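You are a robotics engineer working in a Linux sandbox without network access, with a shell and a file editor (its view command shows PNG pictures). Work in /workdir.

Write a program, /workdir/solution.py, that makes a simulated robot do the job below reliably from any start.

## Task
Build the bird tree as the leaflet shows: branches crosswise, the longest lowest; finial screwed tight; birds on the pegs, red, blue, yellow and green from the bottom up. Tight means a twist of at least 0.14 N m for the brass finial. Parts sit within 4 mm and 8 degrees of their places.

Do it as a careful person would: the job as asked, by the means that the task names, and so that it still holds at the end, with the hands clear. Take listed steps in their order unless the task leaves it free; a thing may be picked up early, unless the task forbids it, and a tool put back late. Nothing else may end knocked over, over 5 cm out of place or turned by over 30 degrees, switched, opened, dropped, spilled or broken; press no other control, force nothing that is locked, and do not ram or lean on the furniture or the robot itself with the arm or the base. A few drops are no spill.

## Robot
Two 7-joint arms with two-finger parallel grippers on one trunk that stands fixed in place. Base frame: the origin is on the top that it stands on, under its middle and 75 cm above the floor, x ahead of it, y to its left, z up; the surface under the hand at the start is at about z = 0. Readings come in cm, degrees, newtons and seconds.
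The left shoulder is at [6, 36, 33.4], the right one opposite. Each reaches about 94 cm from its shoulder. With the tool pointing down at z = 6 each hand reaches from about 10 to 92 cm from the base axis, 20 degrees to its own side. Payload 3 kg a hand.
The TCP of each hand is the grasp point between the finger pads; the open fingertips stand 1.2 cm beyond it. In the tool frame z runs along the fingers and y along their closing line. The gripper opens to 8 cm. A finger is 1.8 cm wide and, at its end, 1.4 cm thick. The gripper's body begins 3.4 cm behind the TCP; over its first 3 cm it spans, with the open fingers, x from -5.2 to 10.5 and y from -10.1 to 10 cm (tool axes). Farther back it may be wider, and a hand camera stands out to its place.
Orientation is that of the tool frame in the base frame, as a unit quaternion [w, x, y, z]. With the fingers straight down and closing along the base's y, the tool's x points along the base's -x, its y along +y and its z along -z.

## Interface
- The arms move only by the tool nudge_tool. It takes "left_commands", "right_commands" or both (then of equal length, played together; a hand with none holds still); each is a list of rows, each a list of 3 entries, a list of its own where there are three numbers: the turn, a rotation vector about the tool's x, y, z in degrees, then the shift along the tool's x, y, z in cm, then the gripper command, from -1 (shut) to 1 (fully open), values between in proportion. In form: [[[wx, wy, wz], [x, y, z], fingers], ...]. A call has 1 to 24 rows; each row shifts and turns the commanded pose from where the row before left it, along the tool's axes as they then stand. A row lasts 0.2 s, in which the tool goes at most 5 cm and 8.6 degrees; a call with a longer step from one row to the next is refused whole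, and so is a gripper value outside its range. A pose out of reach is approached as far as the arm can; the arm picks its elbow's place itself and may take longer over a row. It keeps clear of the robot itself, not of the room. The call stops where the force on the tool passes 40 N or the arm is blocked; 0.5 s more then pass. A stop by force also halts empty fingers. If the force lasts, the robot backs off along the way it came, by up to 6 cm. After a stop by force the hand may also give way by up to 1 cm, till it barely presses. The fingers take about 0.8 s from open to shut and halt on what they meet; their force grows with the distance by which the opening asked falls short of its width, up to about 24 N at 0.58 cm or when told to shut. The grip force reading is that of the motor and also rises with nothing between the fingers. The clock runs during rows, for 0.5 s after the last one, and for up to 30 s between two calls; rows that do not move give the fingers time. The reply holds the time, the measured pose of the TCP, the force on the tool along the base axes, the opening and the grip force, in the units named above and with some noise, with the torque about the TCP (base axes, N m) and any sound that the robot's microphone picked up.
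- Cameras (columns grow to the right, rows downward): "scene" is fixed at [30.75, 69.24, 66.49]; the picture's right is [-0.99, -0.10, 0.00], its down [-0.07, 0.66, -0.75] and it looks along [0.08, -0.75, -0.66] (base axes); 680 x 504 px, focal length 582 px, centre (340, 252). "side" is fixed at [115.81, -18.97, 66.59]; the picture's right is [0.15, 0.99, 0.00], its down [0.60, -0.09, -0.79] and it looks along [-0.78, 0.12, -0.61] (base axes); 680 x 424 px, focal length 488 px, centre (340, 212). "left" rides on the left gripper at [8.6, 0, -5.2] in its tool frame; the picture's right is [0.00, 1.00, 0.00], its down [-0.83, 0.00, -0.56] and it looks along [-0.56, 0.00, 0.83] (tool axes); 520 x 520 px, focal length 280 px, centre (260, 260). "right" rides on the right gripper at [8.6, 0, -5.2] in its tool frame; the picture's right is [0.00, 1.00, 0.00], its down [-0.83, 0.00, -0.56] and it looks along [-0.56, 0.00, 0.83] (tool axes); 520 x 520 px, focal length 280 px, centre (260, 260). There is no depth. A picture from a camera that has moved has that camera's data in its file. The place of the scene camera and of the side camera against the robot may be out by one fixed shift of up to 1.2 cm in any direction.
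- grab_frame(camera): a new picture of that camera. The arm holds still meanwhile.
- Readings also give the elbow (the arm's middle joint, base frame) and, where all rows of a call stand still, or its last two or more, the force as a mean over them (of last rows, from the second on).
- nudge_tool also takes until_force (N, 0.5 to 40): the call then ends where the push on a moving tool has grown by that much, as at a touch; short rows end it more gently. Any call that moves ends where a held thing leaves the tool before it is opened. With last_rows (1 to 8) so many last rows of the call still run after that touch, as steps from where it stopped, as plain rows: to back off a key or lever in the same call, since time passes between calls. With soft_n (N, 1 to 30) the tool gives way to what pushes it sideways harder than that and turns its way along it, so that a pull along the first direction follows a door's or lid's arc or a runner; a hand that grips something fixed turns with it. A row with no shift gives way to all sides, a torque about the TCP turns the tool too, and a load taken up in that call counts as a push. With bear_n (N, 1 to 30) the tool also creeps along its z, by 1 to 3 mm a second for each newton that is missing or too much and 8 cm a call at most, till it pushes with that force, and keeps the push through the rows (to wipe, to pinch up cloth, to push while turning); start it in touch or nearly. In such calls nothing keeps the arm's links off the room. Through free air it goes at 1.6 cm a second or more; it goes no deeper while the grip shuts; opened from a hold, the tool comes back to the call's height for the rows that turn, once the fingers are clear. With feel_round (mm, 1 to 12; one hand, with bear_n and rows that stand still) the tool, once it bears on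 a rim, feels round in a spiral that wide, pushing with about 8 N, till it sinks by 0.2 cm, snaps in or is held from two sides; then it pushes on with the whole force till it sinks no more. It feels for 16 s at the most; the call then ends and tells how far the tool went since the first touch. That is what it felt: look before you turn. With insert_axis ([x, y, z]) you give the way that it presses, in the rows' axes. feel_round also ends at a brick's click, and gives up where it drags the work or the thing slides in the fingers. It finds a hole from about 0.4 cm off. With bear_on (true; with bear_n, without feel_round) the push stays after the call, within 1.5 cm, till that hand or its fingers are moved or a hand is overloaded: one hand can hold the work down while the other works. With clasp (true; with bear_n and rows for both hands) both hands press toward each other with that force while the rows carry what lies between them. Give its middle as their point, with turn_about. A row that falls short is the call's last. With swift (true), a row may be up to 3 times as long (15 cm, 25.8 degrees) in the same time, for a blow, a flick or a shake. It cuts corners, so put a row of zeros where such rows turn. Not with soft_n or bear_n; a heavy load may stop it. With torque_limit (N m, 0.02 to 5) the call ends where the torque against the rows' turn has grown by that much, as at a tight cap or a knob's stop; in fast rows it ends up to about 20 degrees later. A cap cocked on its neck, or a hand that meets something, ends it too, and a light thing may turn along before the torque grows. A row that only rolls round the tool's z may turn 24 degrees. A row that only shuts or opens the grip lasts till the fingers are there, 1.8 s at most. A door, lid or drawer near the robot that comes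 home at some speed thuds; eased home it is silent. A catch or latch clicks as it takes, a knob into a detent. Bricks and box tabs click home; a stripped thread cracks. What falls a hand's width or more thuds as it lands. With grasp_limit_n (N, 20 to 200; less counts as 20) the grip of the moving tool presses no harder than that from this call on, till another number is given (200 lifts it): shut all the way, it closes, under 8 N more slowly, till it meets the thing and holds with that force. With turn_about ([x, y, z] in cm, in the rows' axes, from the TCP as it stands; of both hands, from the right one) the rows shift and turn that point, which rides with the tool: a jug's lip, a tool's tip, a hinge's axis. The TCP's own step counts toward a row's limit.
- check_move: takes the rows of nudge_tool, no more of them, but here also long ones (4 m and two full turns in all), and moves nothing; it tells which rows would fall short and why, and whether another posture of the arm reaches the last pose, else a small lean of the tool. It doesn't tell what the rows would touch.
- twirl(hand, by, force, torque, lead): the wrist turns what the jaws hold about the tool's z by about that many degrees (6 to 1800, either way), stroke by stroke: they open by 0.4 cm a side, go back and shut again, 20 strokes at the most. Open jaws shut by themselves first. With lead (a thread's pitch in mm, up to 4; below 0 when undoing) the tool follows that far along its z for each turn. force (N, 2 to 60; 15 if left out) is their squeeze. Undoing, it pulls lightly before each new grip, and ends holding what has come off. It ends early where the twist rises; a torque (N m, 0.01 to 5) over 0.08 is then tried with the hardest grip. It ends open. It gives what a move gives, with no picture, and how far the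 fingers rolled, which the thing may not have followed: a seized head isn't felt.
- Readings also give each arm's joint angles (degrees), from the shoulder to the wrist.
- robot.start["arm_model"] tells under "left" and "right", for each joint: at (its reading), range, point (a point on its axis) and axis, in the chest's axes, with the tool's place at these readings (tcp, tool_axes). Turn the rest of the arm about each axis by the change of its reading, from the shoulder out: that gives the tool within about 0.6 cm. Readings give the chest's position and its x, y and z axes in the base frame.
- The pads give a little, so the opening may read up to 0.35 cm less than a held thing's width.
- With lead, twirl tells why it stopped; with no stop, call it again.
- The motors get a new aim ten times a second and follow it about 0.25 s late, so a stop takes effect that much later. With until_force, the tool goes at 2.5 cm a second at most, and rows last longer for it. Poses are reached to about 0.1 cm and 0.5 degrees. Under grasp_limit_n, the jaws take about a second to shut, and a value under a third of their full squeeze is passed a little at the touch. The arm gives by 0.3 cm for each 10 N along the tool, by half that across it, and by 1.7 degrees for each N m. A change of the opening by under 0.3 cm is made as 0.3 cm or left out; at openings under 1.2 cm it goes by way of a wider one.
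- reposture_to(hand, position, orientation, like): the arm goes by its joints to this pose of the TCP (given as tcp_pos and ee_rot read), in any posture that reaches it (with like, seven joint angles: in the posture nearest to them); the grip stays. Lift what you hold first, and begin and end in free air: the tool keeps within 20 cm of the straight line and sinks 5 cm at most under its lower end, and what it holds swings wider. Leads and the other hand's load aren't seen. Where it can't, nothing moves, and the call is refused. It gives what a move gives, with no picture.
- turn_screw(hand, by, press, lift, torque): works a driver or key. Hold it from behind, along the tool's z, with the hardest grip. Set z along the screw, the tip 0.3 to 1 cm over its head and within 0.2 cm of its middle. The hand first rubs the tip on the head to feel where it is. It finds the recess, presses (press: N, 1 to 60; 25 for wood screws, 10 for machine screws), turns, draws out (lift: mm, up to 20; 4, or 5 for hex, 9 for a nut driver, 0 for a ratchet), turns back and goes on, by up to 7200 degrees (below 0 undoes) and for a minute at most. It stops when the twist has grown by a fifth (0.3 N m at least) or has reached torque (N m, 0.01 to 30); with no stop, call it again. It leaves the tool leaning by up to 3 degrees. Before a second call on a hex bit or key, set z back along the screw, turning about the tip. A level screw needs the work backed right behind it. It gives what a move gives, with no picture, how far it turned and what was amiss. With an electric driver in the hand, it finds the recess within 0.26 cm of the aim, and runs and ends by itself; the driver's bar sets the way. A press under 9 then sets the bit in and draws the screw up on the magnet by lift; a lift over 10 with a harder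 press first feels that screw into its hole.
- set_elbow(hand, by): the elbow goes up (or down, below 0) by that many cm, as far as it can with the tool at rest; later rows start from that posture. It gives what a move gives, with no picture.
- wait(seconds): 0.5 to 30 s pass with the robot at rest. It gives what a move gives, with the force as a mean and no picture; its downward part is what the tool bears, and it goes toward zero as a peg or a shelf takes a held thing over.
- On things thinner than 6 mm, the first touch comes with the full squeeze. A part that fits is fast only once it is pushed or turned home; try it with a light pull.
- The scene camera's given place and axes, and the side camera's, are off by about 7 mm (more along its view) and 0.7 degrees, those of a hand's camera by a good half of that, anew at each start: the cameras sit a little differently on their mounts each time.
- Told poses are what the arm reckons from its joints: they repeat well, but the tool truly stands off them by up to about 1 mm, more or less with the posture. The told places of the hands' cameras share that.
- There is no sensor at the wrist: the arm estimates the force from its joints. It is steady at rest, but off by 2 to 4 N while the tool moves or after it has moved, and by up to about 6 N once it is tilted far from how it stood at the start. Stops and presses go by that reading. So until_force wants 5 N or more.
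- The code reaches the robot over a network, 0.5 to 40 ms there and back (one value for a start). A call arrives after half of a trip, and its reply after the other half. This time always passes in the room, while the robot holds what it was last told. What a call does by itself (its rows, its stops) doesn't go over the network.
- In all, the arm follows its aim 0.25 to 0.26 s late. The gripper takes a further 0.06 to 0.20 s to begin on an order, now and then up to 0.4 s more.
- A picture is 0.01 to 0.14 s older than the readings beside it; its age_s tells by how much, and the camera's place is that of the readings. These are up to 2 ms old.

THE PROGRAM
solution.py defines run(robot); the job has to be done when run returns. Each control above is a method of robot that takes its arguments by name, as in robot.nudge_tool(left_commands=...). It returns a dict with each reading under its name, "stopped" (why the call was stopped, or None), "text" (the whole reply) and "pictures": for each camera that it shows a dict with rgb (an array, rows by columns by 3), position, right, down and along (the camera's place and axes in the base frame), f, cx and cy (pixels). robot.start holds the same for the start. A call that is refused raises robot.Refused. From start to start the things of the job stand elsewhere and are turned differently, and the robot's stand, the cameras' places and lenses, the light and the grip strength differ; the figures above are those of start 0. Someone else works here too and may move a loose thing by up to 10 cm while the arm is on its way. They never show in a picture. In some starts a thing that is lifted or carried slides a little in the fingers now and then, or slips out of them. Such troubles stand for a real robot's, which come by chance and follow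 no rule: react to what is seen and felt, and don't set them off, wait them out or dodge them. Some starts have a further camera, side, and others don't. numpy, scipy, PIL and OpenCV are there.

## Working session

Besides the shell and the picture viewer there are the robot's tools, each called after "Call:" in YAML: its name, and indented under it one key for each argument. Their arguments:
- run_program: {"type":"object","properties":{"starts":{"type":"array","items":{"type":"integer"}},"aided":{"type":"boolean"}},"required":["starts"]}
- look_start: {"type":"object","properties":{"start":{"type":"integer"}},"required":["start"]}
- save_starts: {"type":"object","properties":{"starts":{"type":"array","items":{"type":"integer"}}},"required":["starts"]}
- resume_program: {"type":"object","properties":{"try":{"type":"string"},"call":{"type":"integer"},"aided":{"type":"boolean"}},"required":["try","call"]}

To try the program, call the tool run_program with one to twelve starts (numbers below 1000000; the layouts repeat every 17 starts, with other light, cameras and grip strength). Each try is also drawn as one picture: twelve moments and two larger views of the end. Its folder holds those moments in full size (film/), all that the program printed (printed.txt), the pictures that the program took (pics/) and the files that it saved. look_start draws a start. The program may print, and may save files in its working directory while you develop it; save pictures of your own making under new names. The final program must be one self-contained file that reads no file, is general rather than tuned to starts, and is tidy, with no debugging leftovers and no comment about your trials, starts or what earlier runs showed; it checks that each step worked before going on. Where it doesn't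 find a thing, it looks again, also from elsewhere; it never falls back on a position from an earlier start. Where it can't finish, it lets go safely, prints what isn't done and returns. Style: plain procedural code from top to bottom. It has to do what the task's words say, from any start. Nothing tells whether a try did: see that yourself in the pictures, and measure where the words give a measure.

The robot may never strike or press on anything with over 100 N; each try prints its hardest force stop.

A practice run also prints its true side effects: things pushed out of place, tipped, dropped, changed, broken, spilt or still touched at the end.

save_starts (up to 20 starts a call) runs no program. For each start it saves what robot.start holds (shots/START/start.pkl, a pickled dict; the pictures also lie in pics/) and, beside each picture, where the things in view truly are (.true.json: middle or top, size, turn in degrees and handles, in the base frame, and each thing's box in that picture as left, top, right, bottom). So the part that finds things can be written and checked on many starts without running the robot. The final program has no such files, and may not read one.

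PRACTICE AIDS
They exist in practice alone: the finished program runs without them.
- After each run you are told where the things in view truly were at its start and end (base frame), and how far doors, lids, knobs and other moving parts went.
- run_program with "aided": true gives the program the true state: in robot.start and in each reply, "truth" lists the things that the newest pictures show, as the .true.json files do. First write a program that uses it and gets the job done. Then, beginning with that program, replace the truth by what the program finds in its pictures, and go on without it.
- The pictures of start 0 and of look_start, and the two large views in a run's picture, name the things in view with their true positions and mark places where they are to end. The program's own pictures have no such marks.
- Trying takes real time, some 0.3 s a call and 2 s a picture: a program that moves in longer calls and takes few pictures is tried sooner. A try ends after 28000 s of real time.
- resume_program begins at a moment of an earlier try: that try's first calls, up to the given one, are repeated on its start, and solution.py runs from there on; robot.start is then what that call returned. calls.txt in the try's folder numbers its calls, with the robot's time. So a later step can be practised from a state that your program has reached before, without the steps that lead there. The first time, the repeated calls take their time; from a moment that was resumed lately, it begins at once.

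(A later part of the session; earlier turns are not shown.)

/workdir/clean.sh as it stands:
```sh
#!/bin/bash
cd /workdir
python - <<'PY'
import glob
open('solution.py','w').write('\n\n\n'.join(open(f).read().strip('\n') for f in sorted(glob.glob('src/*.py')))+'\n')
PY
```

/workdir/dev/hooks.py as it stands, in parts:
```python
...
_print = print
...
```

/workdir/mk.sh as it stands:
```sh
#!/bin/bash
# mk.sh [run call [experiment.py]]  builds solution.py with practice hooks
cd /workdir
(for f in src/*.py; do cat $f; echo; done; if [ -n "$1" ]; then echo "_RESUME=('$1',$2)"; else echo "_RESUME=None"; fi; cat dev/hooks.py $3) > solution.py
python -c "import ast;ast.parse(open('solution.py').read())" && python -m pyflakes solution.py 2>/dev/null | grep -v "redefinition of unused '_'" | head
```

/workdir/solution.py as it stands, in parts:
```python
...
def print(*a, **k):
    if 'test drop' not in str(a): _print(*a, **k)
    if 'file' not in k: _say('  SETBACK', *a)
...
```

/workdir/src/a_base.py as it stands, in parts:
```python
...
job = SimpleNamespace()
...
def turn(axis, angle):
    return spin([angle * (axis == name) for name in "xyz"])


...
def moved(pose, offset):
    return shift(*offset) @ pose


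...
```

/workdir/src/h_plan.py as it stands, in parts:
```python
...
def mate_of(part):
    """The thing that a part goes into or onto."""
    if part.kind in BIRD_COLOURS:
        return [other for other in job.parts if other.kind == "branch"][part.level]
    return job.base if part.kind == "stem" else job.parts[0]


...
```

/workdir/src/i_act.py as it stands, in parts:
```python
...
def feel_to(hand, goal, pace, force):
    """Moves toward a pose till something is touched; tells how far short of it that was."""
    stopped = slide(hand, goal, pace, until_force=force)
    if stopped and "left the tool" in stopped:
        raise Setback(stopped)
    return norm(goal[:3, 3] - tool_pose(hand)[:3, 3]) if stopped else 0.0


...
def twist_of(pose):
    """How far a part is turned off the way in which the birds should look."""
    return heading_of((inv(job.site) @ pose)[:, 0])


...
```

Call:
run_program:
  starts: [1007,1010,1000,1006]

```text
start 1007: the program ran to its end; ended at 1285 s after 833 calls; force stops 0; side effects: none; picture: runs/056_start1007/film.png
truly, at the start (base frame, cm): square tree stem middle [41.7, -44.0, 2.5], turned -83.0 degrees; wooden spacer middle [69.2, -9.5, 1.6], turned -99.0 degrees; perching bird middle [50.2, -1.1, 3.1], turned 39.0 degrees; perching bird middle [51.6, 9.3, 3.1], turned 115.0 degrees; perching bird middle [39.8, 15.0, 3.1], turned 39.0 degrees; wooden spacer middle [64.4, 5.1, 2.8], turned 4.0 degrees; long branch middle [52.3, -41.5, 2.2], turned 90.0 degrees; perching bird middle [55.9, 3.4, 3.1], turned 133.0 degrees; longest branch middle [47.0, -47.0, 2.2], turned 90.0 degrees; wooden spacer middle [68.1, 11.3, 1.6], turned 130.0 degrees; perching bird middle [41.9, 0.6, 3.1], turned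 133.0 degrees; perching bird middle [57.9, 21.1, 3.1], turned 81.0 degrees; perching bird middle [34.2, 10.9, 1.9], turned -139.0 degrees; wooden spacer middle [49.1, 22.6, 2.8], turned 157.0 degrees; shortest branch middle [68.7, -23.0, 1.0], turned -100.0 degrees; perching bird middle [60.7, -2.6, 3.1], turned -31.0 degrees
truly, at the end (base frame, cm): square tree stem middle [52.5, -17.0, 11.8], turned 88.0 degrees; wooden spacer middle [52.4, -17.0, 9.8], turned -48.0 degrees; perching bird middle [52.2, -6.7, 10.0], turned 90.0 degrees; perching bird middle [51.9, -27.3, 10.0], turned 90.0 degrees; perching bird middle [43.3, -16.7, 14.2], turned 91.0 degrees; wooden spacer middle [52.5, -17.0, 18.1], turned 3.0 degrees; long branch middle [52.5, -17.0, 12.3], turned -1.0 degrees; perching bird middle [60.9, -17.1, 14.2], turned 88.0 degrees; longest branch middle [52.5, -17.0, 8.1], turned -91.0 degrees; wooden spacer middle [52.5, -17.0, 14.0], turned 128.0 degrees; perching bird middle [51.9, -23.4, 18.4], turned 90.0 degrees; perching bird middle [52.3, -10.7, 18.4], turned 89.0 degrees; perching bird middle [56.8, -17.1, 22.6], turned 89.0 degrees; wooden spacer middle [52.5, -17.0, 5.6], turned 67.0 degrees; shortest branch middle [52.5, -17.0, 20.7], turned 178.0 degrees; perching bird middle [47.2, -16.9, 22.6], turned 90.0 degrees
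The bird tree is built.

start 1010: the program ran to its end; ended at 1470 s after 948 calls; force stops 0; side effects: none; picture: runs/056_start1010/film.png
truly, at the start (base frame, cm): square tree stem middle [41.7, -44.0, 2.5], turned -95.0 degrees; wooden spacer middle [60.4, 4.8, 2.8], turned 113.0 degrees; perching bird middle [69.4, 7.0, 1.9], turned -51.0 degrees; perching bird middle [49.6, 9.0, 3.1], turned -99.0 degrees; perching bird middle [64.3, 23.3, 3.1], turned 165.0 degrees; wooden spacer middle [69.3, -10.0, 1.6], turned 86.0 degrees; long branch middle [52.3, -41.5, 2.2], turned 90.0 degrees; perching bird middle [60.6, -0.6, 3.1], turned -130.0 degrees; longest branch middle [47.0, -47.0, 2.2], turned 90.0 degrees; wooden spacer middle [55.1, 21.9, 2.8], turned -160.0 degrees; perching bird middle [36.7, 4.5, 1.9], turned 168.0 degrees; perching bird middle [57.4, 11.6, 3.1], turned 61.0 degrees; perching bird middle [34.0, 8.1, 1.7], turned -64.0 degrees; wooden spacer middle [44.3, 23.1, 2.8], turned 105.0 degrees; shortest branch middle [68.5, -37.9, 1.6], turned -64.0 degrees; perching bird middle [51.8, -3.1, 3.1], turned 29.0 degrees
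truly, at the end (base frame, cm): square tree stem middle [52.4, -17.0, 11.8], turned -90.0 degrees; wooden spacer middle [52.4, -17.0, 18.1], turned 118.0 degrees; perching bird middle [52.1, -6.6, 10.0], turned 91.0 degrees; perching bird middle [51.9, -27.4, 10.0], turned 90.0 degrees; perching bird middle [43.1, -16.9, 14.2], turned 90.0 degrees; wooden spacer middle [52.4, -17.1, 14.0], turned 144.0 degrees; long branch middle [52.4, -17.0, 12.3], turned -1.0 degrees; perching bird middle [60.8, -17.1, 14.2], turned 90.0 degrees; longest branch middle [52.4, -17.0, 8.1], turned -91.0 degrees; wooden spacer middle [52.4, -17.0, 5.6], turned 48.0 degrees; perching bird middle [51.9, -23.5, 18.4], turned 90.0 degrees; perching bird middle [52.0, -10.6, 18.4], turned 90.0 degrees; perching bird middle [56.7, -17.0, 22.6], turned 89.0 degrees; wooden spacer middle [52.4, -17.0, 9.8], turned 136.0 degrees; shortest branch middle [52.3, -17.0, 20.7], turned 0.0 degrees; perching bird middle [47.2, -17.0, 22.6], turned 89.0 degrees
stem: stopped in row 3 (right hand): the held thing left the tool; the commanded pose is now the measured one
stem: it slipped out of the fingers
20 cm branch: stopped (right hand): the held thing left the tool; the commanded pose is now the measured one
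20 cm branch: it slipped out of the fingers
The bird tree is built.

start 1000: the program ran to its end; ended at 1441 s after 917 calls; force stops 0; side effects: none; picture: runs/056_start1000/film.png
truly, at the start (base frame, cm): square tree stem middle [41.7, -44.0, 2.5], turned -102.0 degrees; wooden spacer middle [59.4, -3.7, 2.8], turned -9.0 degrees; perching bird middle [45.8, -0.9, 3.1], turned 85.0 degrees; perching bird middle [52.1, 7.3, 3.1], turned -45.0 degrees; perching bird middle [49.5, 21.6, 3.1], turned 121.0 degrees; wooden spacer middle [63.8, 7.3, 2.8], turned 98.0 degrees; long branch middle [52.3, -41.5, 2.2], turned 90.0 degrees; perching bird middle [70.2, -3.2, 1.9], turned -140.0 degrees; longest branch middle [47.0, -47.0, 2.2], turned 90.0 degrees; wooden spacer middle [63.4, 17.5, 2.8], turned -11.0 degrees; perching bird middle [70.8, 2.5, 1.9], turned -75.0 degrees; perching bird middle [56.4, 19.7, 3.1], turned -127.0 degrees; perching bird middle [33.0, 7.0, 1.6], turned -83.0 degrees; wooden spacer middle [62.8, 24.6, 2.8], turned 155.0 degrees; shortest branch middle [65.3, -30.7, 2.2], turned -59.0 degrees; perching bird middle [71.1, -13.7, 1.6], turned 97.0 degrees
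truly, at the end (base frame, cm): square tree stem middle [52.5, -17.0, 11.8], turned 90.0 degrees; wooden spacer middle [52.5, -17.0, 5.6], turned -44.0 degrees; perching bird middle [52.2, -6.7, 10.0], turned 91.0 degrees; perching bird middle [52.0, -27.3, 10.0], turned 90.0 degrees; perching bird middle [43.2, -16.8, 14.2], turned 90.0 degrees; wooden spacer middle [52.5, -16.9, 18.1], turned 71.0 degrees; long branch middle [52.5, -17.0, 12.3], turned 179.0 degrees; perching bird middle [60.8, -17.1, 14.2], turned 89.0 degrees; longest branch middle [52.5, -17.0, 8.1], turned -90.0 degrees; wooden spacer middle [52.5, -16.9, 14.0], turned -95.0 degrees; perching bird middle [52.1, -23.3, 18.4], turned 89.0 degrees; perching bird middle [52.2, -10.5, 18.4], turned 90.0 degrees; perching bird middle [56.9, -16.8, 22.6], turned 91.0 degrees; wooden spacer middle [52.5, -17.0, 9.8], turned 153.0 degrees; shortest branch middle [52.5, -16.9, 20.7], turned 0.0 degrees; perching bird middle [47.3, -16.9, 22.6], turned 91.0 degrees
20 cm branch: it is not where it was
The bird tree is built.

start 1006: the program ran to its end; ended at 1383 s after 866 calls; force stops 0; side effects: none; picture: runs/056_start1006/film.png
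truly, at the start (base frame, cm): square tree stem middle [41.7, -44.0, 2.5], turned -102.0 degrees; wooden spacer middle [58.6, -2.9, 2.8], turned -91.0 degrees; perching bird middle [70.0, 4.1, 1.9], turned -9.0 degrees; perching bird middle [51.6, 9.3, 3.1], turned 115.0 degrees; perching bird middle [43.9, 24.7, 3.1], turned -55.0 degrees; wooden spacer middle [65.5, -13.0, 2.8], turned -151.0 degrees; long branch middle [52.3, -41.5, 2.2], turned 90.0 degrees; perching bird middle [69.2, -5.6, 1.9], turned -74.0 degrees; longest branch middle [47.0, -47.0, 2.2], turned 90.0 degrees; wooden spacer middle [55.2, 23.7, 2.8], turned -8.0 degrees; perching bird middle [59.3, 4.9, 3.1], turned -147.0 degrees; perching bird middle [57.3, 17.3, 3.1], turned 31.0 degrees; perching bird middle [35.0, 6.0, 1.1], turned 126.0 degrees; wooden spacer middle [37.1, 18.2, 2.1], turned -146.0 degrees; shortest branch middle [65.6, -20.2, 2.2], turned -25.0 degrees; perching bird middle [68.7, 9.2, 1.9], turned 101.0 degrees
truly, at the end (base frame, cm): square tree stem middle [52.5, -17.0, 11.8], turned -91.0 degrees; wooden spacer middle [52.5, -17.0, 18.1], turned -91.0 degrees; perching bird middle [51.9, -27.2, 10.0], turned 91.0 degrees; perching bird middle [52.2, -6.7, 10.0], turned 89.0 degrees; perching bird middle [60.8, -17.0, 14.2], turned 90.0 degrees; wooden spacer middle [52.5, -17.1, 9.8], turned -89.0 degrees; long branch middle [52.5, -17.0, 12.3], turned 179.0 degrees; perching bird middle [43.2, -16.9, 14.2], turned 90.0 degrees; longest branch middle [52.5, -17.0, 8.1], turned -91.0 degrees; wooden spacer middle [52.5, -17.1, 14.0], turned -95.0 degrees; perching bird middle [52.0, -23.5, 18.4], turned 88.0 degrees; perching bird middle [52.2, -10.7,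 18.4], turned 89.0 degrees; perching bird middle [47.3, -17.0, 22.6], turned 89.0 degrees; wooden spacer middle [52.5, -17.0, 5.6], turned -151.0 degrees; shortest branch middle [52.5, -17.1, 20.7], turned -1.0 degrees; perching bird middle [56.8, -17.2, 22.6], turned 91.0 degrees
second red bird: it cannot go on as it is held
The bird tree is built.
```

```bash
cd /workdir; for d in runs/056_*; do echo $d; grep -A3 "SQUARE" $d/log.txt | awk '/SQUARE/{s=$0; v=$NF; getline n; if (n ~ /feel/) print s, "|", n}' | cut -c1-210; grep "twirl" $d/log.txt | tail -2 | cut -c1-220; tail -1 $d/log.txt; done; grep -c square_up src/i_act.py
```

```text
runs/056_start1000
[482 815s]    twirl 720 the twist at the wrist rose to the torque asked for 22.45 [52.5, -16.89, 22.61] 3.78
[482 815s]    ! twirl the twist at the wrist rose to the torque asked for ['fingers rolled: 89.0', 'stopped: the twist at the wrist rose to the torque asked for']
[917 1441s] END real 2918 cpu 281 MB 420 []
runs/056_start1006
[425 720s]    twirl 720 the twist at the wrist rose to the torque asked for 22.58 [52.44, -16.96, 22.43] 3.71
[425 720s]    ! twirl the twist at the wrist rose to the torque asked for ['fingers rolled: 385.0', 'stopped: the twist at the wrist rose to the torque asked for']
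[866 1383s] END real 2879 cpu 251 MB 419 []
runs/056_start1007
[555 935s]   SQUARE first blue bird -1.3 | [556 937s]   feel (9.0 0.1 14.0 h-158 t-30 r-2) short 0.00 off [-0.01 -0.05  0.02] F [-0.4, 0.4, -0.1] w2.55
[452 784s]    twirl 720 the twist at the wrist rose to the torque asked for 22.55 [52.51, -16.87, 22.52] 3.78
[452 784s]    ! twirl the twist at the wrist rose to the torque asked for ['fingers rolled: 30.0', 'stopped: the twist at the wrist rose to the torque asked for']
[833 1285s] END real 2651 cpu 213 MB 420 []
runs/056_start1010
[541 916s]    twirl 720 the twist at the wrist rose to the torque asked for 22.41 [52.24, -17.0, 22.37] 3.85
[541 916s]    ! twirl the twist at the wrist rose to the torque asked for ['fingers rolled: 3.0', 'stopped: the twist at the wrist rose to the torque asked for']
[948 1470s] END real 2895 cpu 263 MB 419 []
2
```

```bash
cd /workdir; grep "=== first red" runs/056_start1007/log.txt; cat > dev/x_square.py <<'E'
_sq = square_up
def square_up(bird):
    if bird.name.startswith('second'):
        _print(bird.name, 'finds its branch off by %.1f' % ((twist_of(mate_of(bird).pose) + 45) % 90 - 45)); return _sq(bird)
    branch, tool = mate_of(bird).pose, job.aim[bird.hand]
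    arm = (tool @ bird.in_hand - branch)[:3, 3]
    feel_to(bird.hand, moved(tool, turn("z", 4.5 * (-1) ** bird.level)[:3, :3] @ arm - arm), 0.15, 5)
E
N=$(grep "=== first red" runs/056_start1007/log.txt | head -1 | sed -E 's/^\[([0-9]+) .*/\1/'); echo $N; ./mk.sh 056_start1007 $N dev/x_square.py
```

```text
[463 810s] === first red bird [-0.52 26.47  1.2 ] lean 0 real 1872
463
```

Call:
resume_program:
  try: "056_start1007"
  call: 463

```text
start 1007: the program ran to its end; ended at 1315 s after 395 calls; force stops 0; side effects: none; picture: runs/057_start1007/film.png
truly, at the start (base frame, cm): square tree stem middle [41.7, -44.0, 2.5], turned -83.0 degrees; wooden spacer middle [69.2, -9.5, 1.6], turned -99.0 degrees; perching bird middle [50.2, -1.1, 3.1], turned 39.0 degrees; perching bird middle [51.6, 9.3, 3.1], turned 115.0 degrees; perching bird middle [39.8, 15.0, 3.1], turned 39.0 degrees; wooden spacer middle [64.4, 5.1, 2.8], turned 4.0 degrees; long branch middle [52.3, -41.5, 2.2], turned 90.0 degrees; perching bird middle [55.9, 3.4, 3.1], turned 133.0 degrees; longest branch middle [47.0, -47.0, 2.2], turned 90.0 degrees; wooden spacer middle [68.1, 11.3, 1.6], turned 130.0 degrees; perching bird middle [41.9, 0.6, 3.1], turned 133.0 degrees; perching bird middle [57.9, 21.1, 3.1], turned 81.0 degrees; perching bird middle [34.2, 10.9, 1.9], turned -139.0 degrees; wooden spacer middle [49.1, 22.6, 2.8], turned 157.0 degrees; shortest branch middle [68.7, -23.0, 1.0], turned -100.0 degrees; perching bird middle [60.7, -2.6, 3.1], turned -31.0 degrees
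truly, at the end (base frame, cm): square tree stem middle [52.5, -17.1, 11.8], turned 89.0 degrees; wooden spacer middle [52.4, -17.1, 9.8], turned -47.0 degrees; perching bird middle [52.2, -6.7, 10.0], turned 90.0 degrees; perching bird middle [51.9, -27.4, 10.0], turned 86.0 degrees; perching bird middle [43.3, -17.0, 14.2], turned 90.0 degrees; wooden spacer middle [52.5, -17.2, 18.1], turned 6.0 degrees; long branch middle [52.5, -17.1, 12.3], turned -1.0 degrees; perching bird middle [60.9, -17.4, 14.2], turned 94.0 degrees; longest branch middle [52.5, -17.1, 8.1], turned -91.0 degrees; wooden spacer middle [52.5, -17.1, 14.0], turned 130.0 degrees; perching bird middle [52.3, -23.5, 18.4], turned 89.0 degrees; perching bird middle [51.9, -10.8, 18.4], turned 89.0 degrees; perching bird middle [56.9, -17.4, 22.6], turned 92.0 degrees; wooden spacer middle [52.5, -17.0, 5.6], turned 67.0 degrees; shortest branch middle [52.5, -17.2, 20.7], turned 178.0 degrees; perching bird middle [47.2, -17.0, 22.6], turned 90.0 degrees
second red bird: it cannot go on as it is held
second red bird finds its branch off by 2.9
second blue bird finds its branch off by -4.3
second yellow bird finds its branch off by 1.4
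second green bird finds its branch off by -1.7
The bird tree is built.
```

```bash
cd /workdir; ./clean.sh; wc -l solution.py; awk 'length>120{print FILENAME": "FNR}' solution.py; python -m pyflakes solution.py 2>&1 | head; grep -nE "\bopen\(|pickle|_say|truth|import os|RESUME" solution.py; python -c "import solution; print('imports')"; diff dev/solution_054.py solution.py
```

```text
2366 solution.py
python3.13: No module named pyflakes
imports
632a633,634
> # Where a picture's red is burnt out, warm colours are told apart by the ratio of blue to green, from and to.
> BURNT_COLOURS = {"yellow": (0, 0.62), "finial": (0, 0.82), "spacer": (0.62, 0.95), "stem": (0.5, 0.76)}
729c731,732
<         hue, strength, light = np.moveaxis(cv2.cvtColor(view.rgb / job.cast[view.camera], cv2.COLOR_RGB2HSV), -1, 0)
---
>         rgb = view.rgb / job.cast[view.camera]
>         hue, strength, light = np.moveaxis(cv2.cvtColor(rgb, cv2.COLOR_RGB2HSV), -1, 0)
732a736,738
>         burnt, blueness = (view.rgb[..., 0] > 244) & (hue > 28), rgb[..., 2] / (rgb[..., 1] + 1)
>         for name, (least, most) in BURNT_COLOURS.items():
>             view.kinds[name] |= burnt & (blueness >= least) & (blueness < most)
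996,997c1002,1003
< def views_of_table(spots, distance):
<     """Pictures looking down on some points of the table."""
---
> def views_of_table(spots, distance, hands=None):
>     """Pictures looking down on some points of the table, by the handiest hand unless some are named."""
1001c1007
<         for hand in handiest(spot):
---
>         for hand in hands or handiest(spot):
1087c1093
<     grid = apply(job.site, floor_grid(np.arange(-40, 22, GRID_STEP), np.arange(-60, 59, GRID_STEP), 0))
---
>     grid = apply(job.site, floor_grid(np.arange(-40, 26, GRID_STEP), np.arange(-60, 59, GRID_STEP), 0))
1108c1114
<     headings = np.arange(0, 180, 4) if half else [0]
---
>     headings = np.arange(0, 180, 4 if half else 90)
1117c1123
<     match, best = np.max(matches, 0), np.argmax(matches, 0)
---
>     match, best = np.max(matches, 0) if half else np.min(matches, 0), np.argmax(matches, 0)
1128c1134
<     """The ways in which a part of a kind may stand, and those in which it may lie or lean; a long one may slope."""
---
>     """Groups of ways in which a part of a kind may rest: standing, then leaning or lying; a long one may slope."""
1136,1138c1142,1144
<     lying = [turn("z", toward) @ turn("y", lean) @ turn("z", roll)
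<              for lean, toward, roll in product(leans, range(0, 360, 24), rolls)]
<     return [turn("z", roll) for roll in rolls], lying
---
>     ways = list(product(range(0, 360, 24), rolls))
>     tipped = [[turn("z", toward) @ turn("y", lean) @ turn("z", roll) for toward, roll in ways] for lean in leans]
>     return [turn("z", roll) for roll in rolls], *(tipped if kind in BIRD_COLOURS else [sum(tipped, [])])
1247c1253
<     standing, lying = attitudes(part.kind, heading, [slope])
---
>     standing, *tipped = attitudes(part.kind, heading, [slope])
1253c1259
<         poses = grounded(shape, [centre_of(shape, pose)], standing + lying, lifts)[0]
---
>         poses = grounded(shape, [centre_of(shape, pose)], sum(tipped, standing), lifts)[0]
1759c1765
<     Meanwhile the arms keep off its seat, where it may have stuck.
---
>     Last, either hand looks closely at the likeliest places. The arms keep off its seat, where it may have stuck.
1763,1765c1769,1770
<     around = floor_grid(np.array([-6.0, 6]), np.array([-6.0, 6]), 0).reshape(-1, 3) + part.last_place * (1, 1, 0)
<     views = []
<     for spots in (list(around), table_spots((-9, 11), (-36, -18, 0, 18, 36)),
---
>     last_place, around, views = part.last_place * (1, 1, 0), np.array(list(product((-6, 6), (-6, 6), [0]))), []
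>     for spots in (last_place + around, table_spots((-9, 11), (-36, -18, 0, 18, 36)),
1767,1773c1772,1782
<         views += views_of_table(spots, 28)
<         notice_changes(part.last_place, views[:len(around)])
<         find_parts(views, FAIR_MATCH, lifts=(0, 1.2))
<         if part.pose is not None:
<             job.unseen = []
<             return
<     raise Failure("the %s was not found" % part.name)
---
>         if part.pose is None:
>             views += views_of_table(spots, 28)
>             notice_changes(last_place, views[:len(around)])
>             find_parts(views, FAIR_MATCH, lifts=(0, 1.2))
>     patches = [place for place, _ in likely_places(*top_view(views, part.kind, 0), part.shape.outline, 2)]
>     for place, hand in product(patches + [last_place], HANDS):
>         if part.pose is None:
>             find_parts(views_of_table(place + around / 3, 18, [hand]), FAIR_MATCH, lifts=(0, 1.2))
>     if part.pose is None:
>         raise Failure("the %s was not found" % part.name)
>     job.unseen = []
2090a2100,2113
> def twist_of(pose):
>     """How far a part is turned off the way in which the birds should look."""
>     return heading_of((inv(job.site) @ pose)[:, 0])
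> 
> 
> def square_up(bird):
>     """Leads a branch that has turned in its play on the stem back to its line, by the bird just put on its peg."""
>     branch, tool = mate_of(bird).pose, job.aim[bird.hand]
>     arm = (tool @ bird.in_hand - branch)[:3, 3]
>     way = turn("z", 45 - (twist_of(branch) + 45) % 90)[:3, :3] @ arm - arm
>     if norm(way) > 0.2:
>         feel_to(bird.hand, moved(tool, way), 0.15, 5)
> 
> 
2159,2163d2181
< def twist_of(pose):
<     """How far a bird is turned off the way in which it should look."""
<     return heading_of((inv(job.site) @ pose)[:, 0])
< 
< 
2222a2241,2242
>         if part.kind in BIRD_COLOURS and is_held(part):
>             square_up(part)
2287c2307,2308
<     find_parts(views, 0.5)
---
>     for least in (FAIR_MATCH + 0.05, FAIR_MATCH - 0.05):
>         find_parts(views, least)
```

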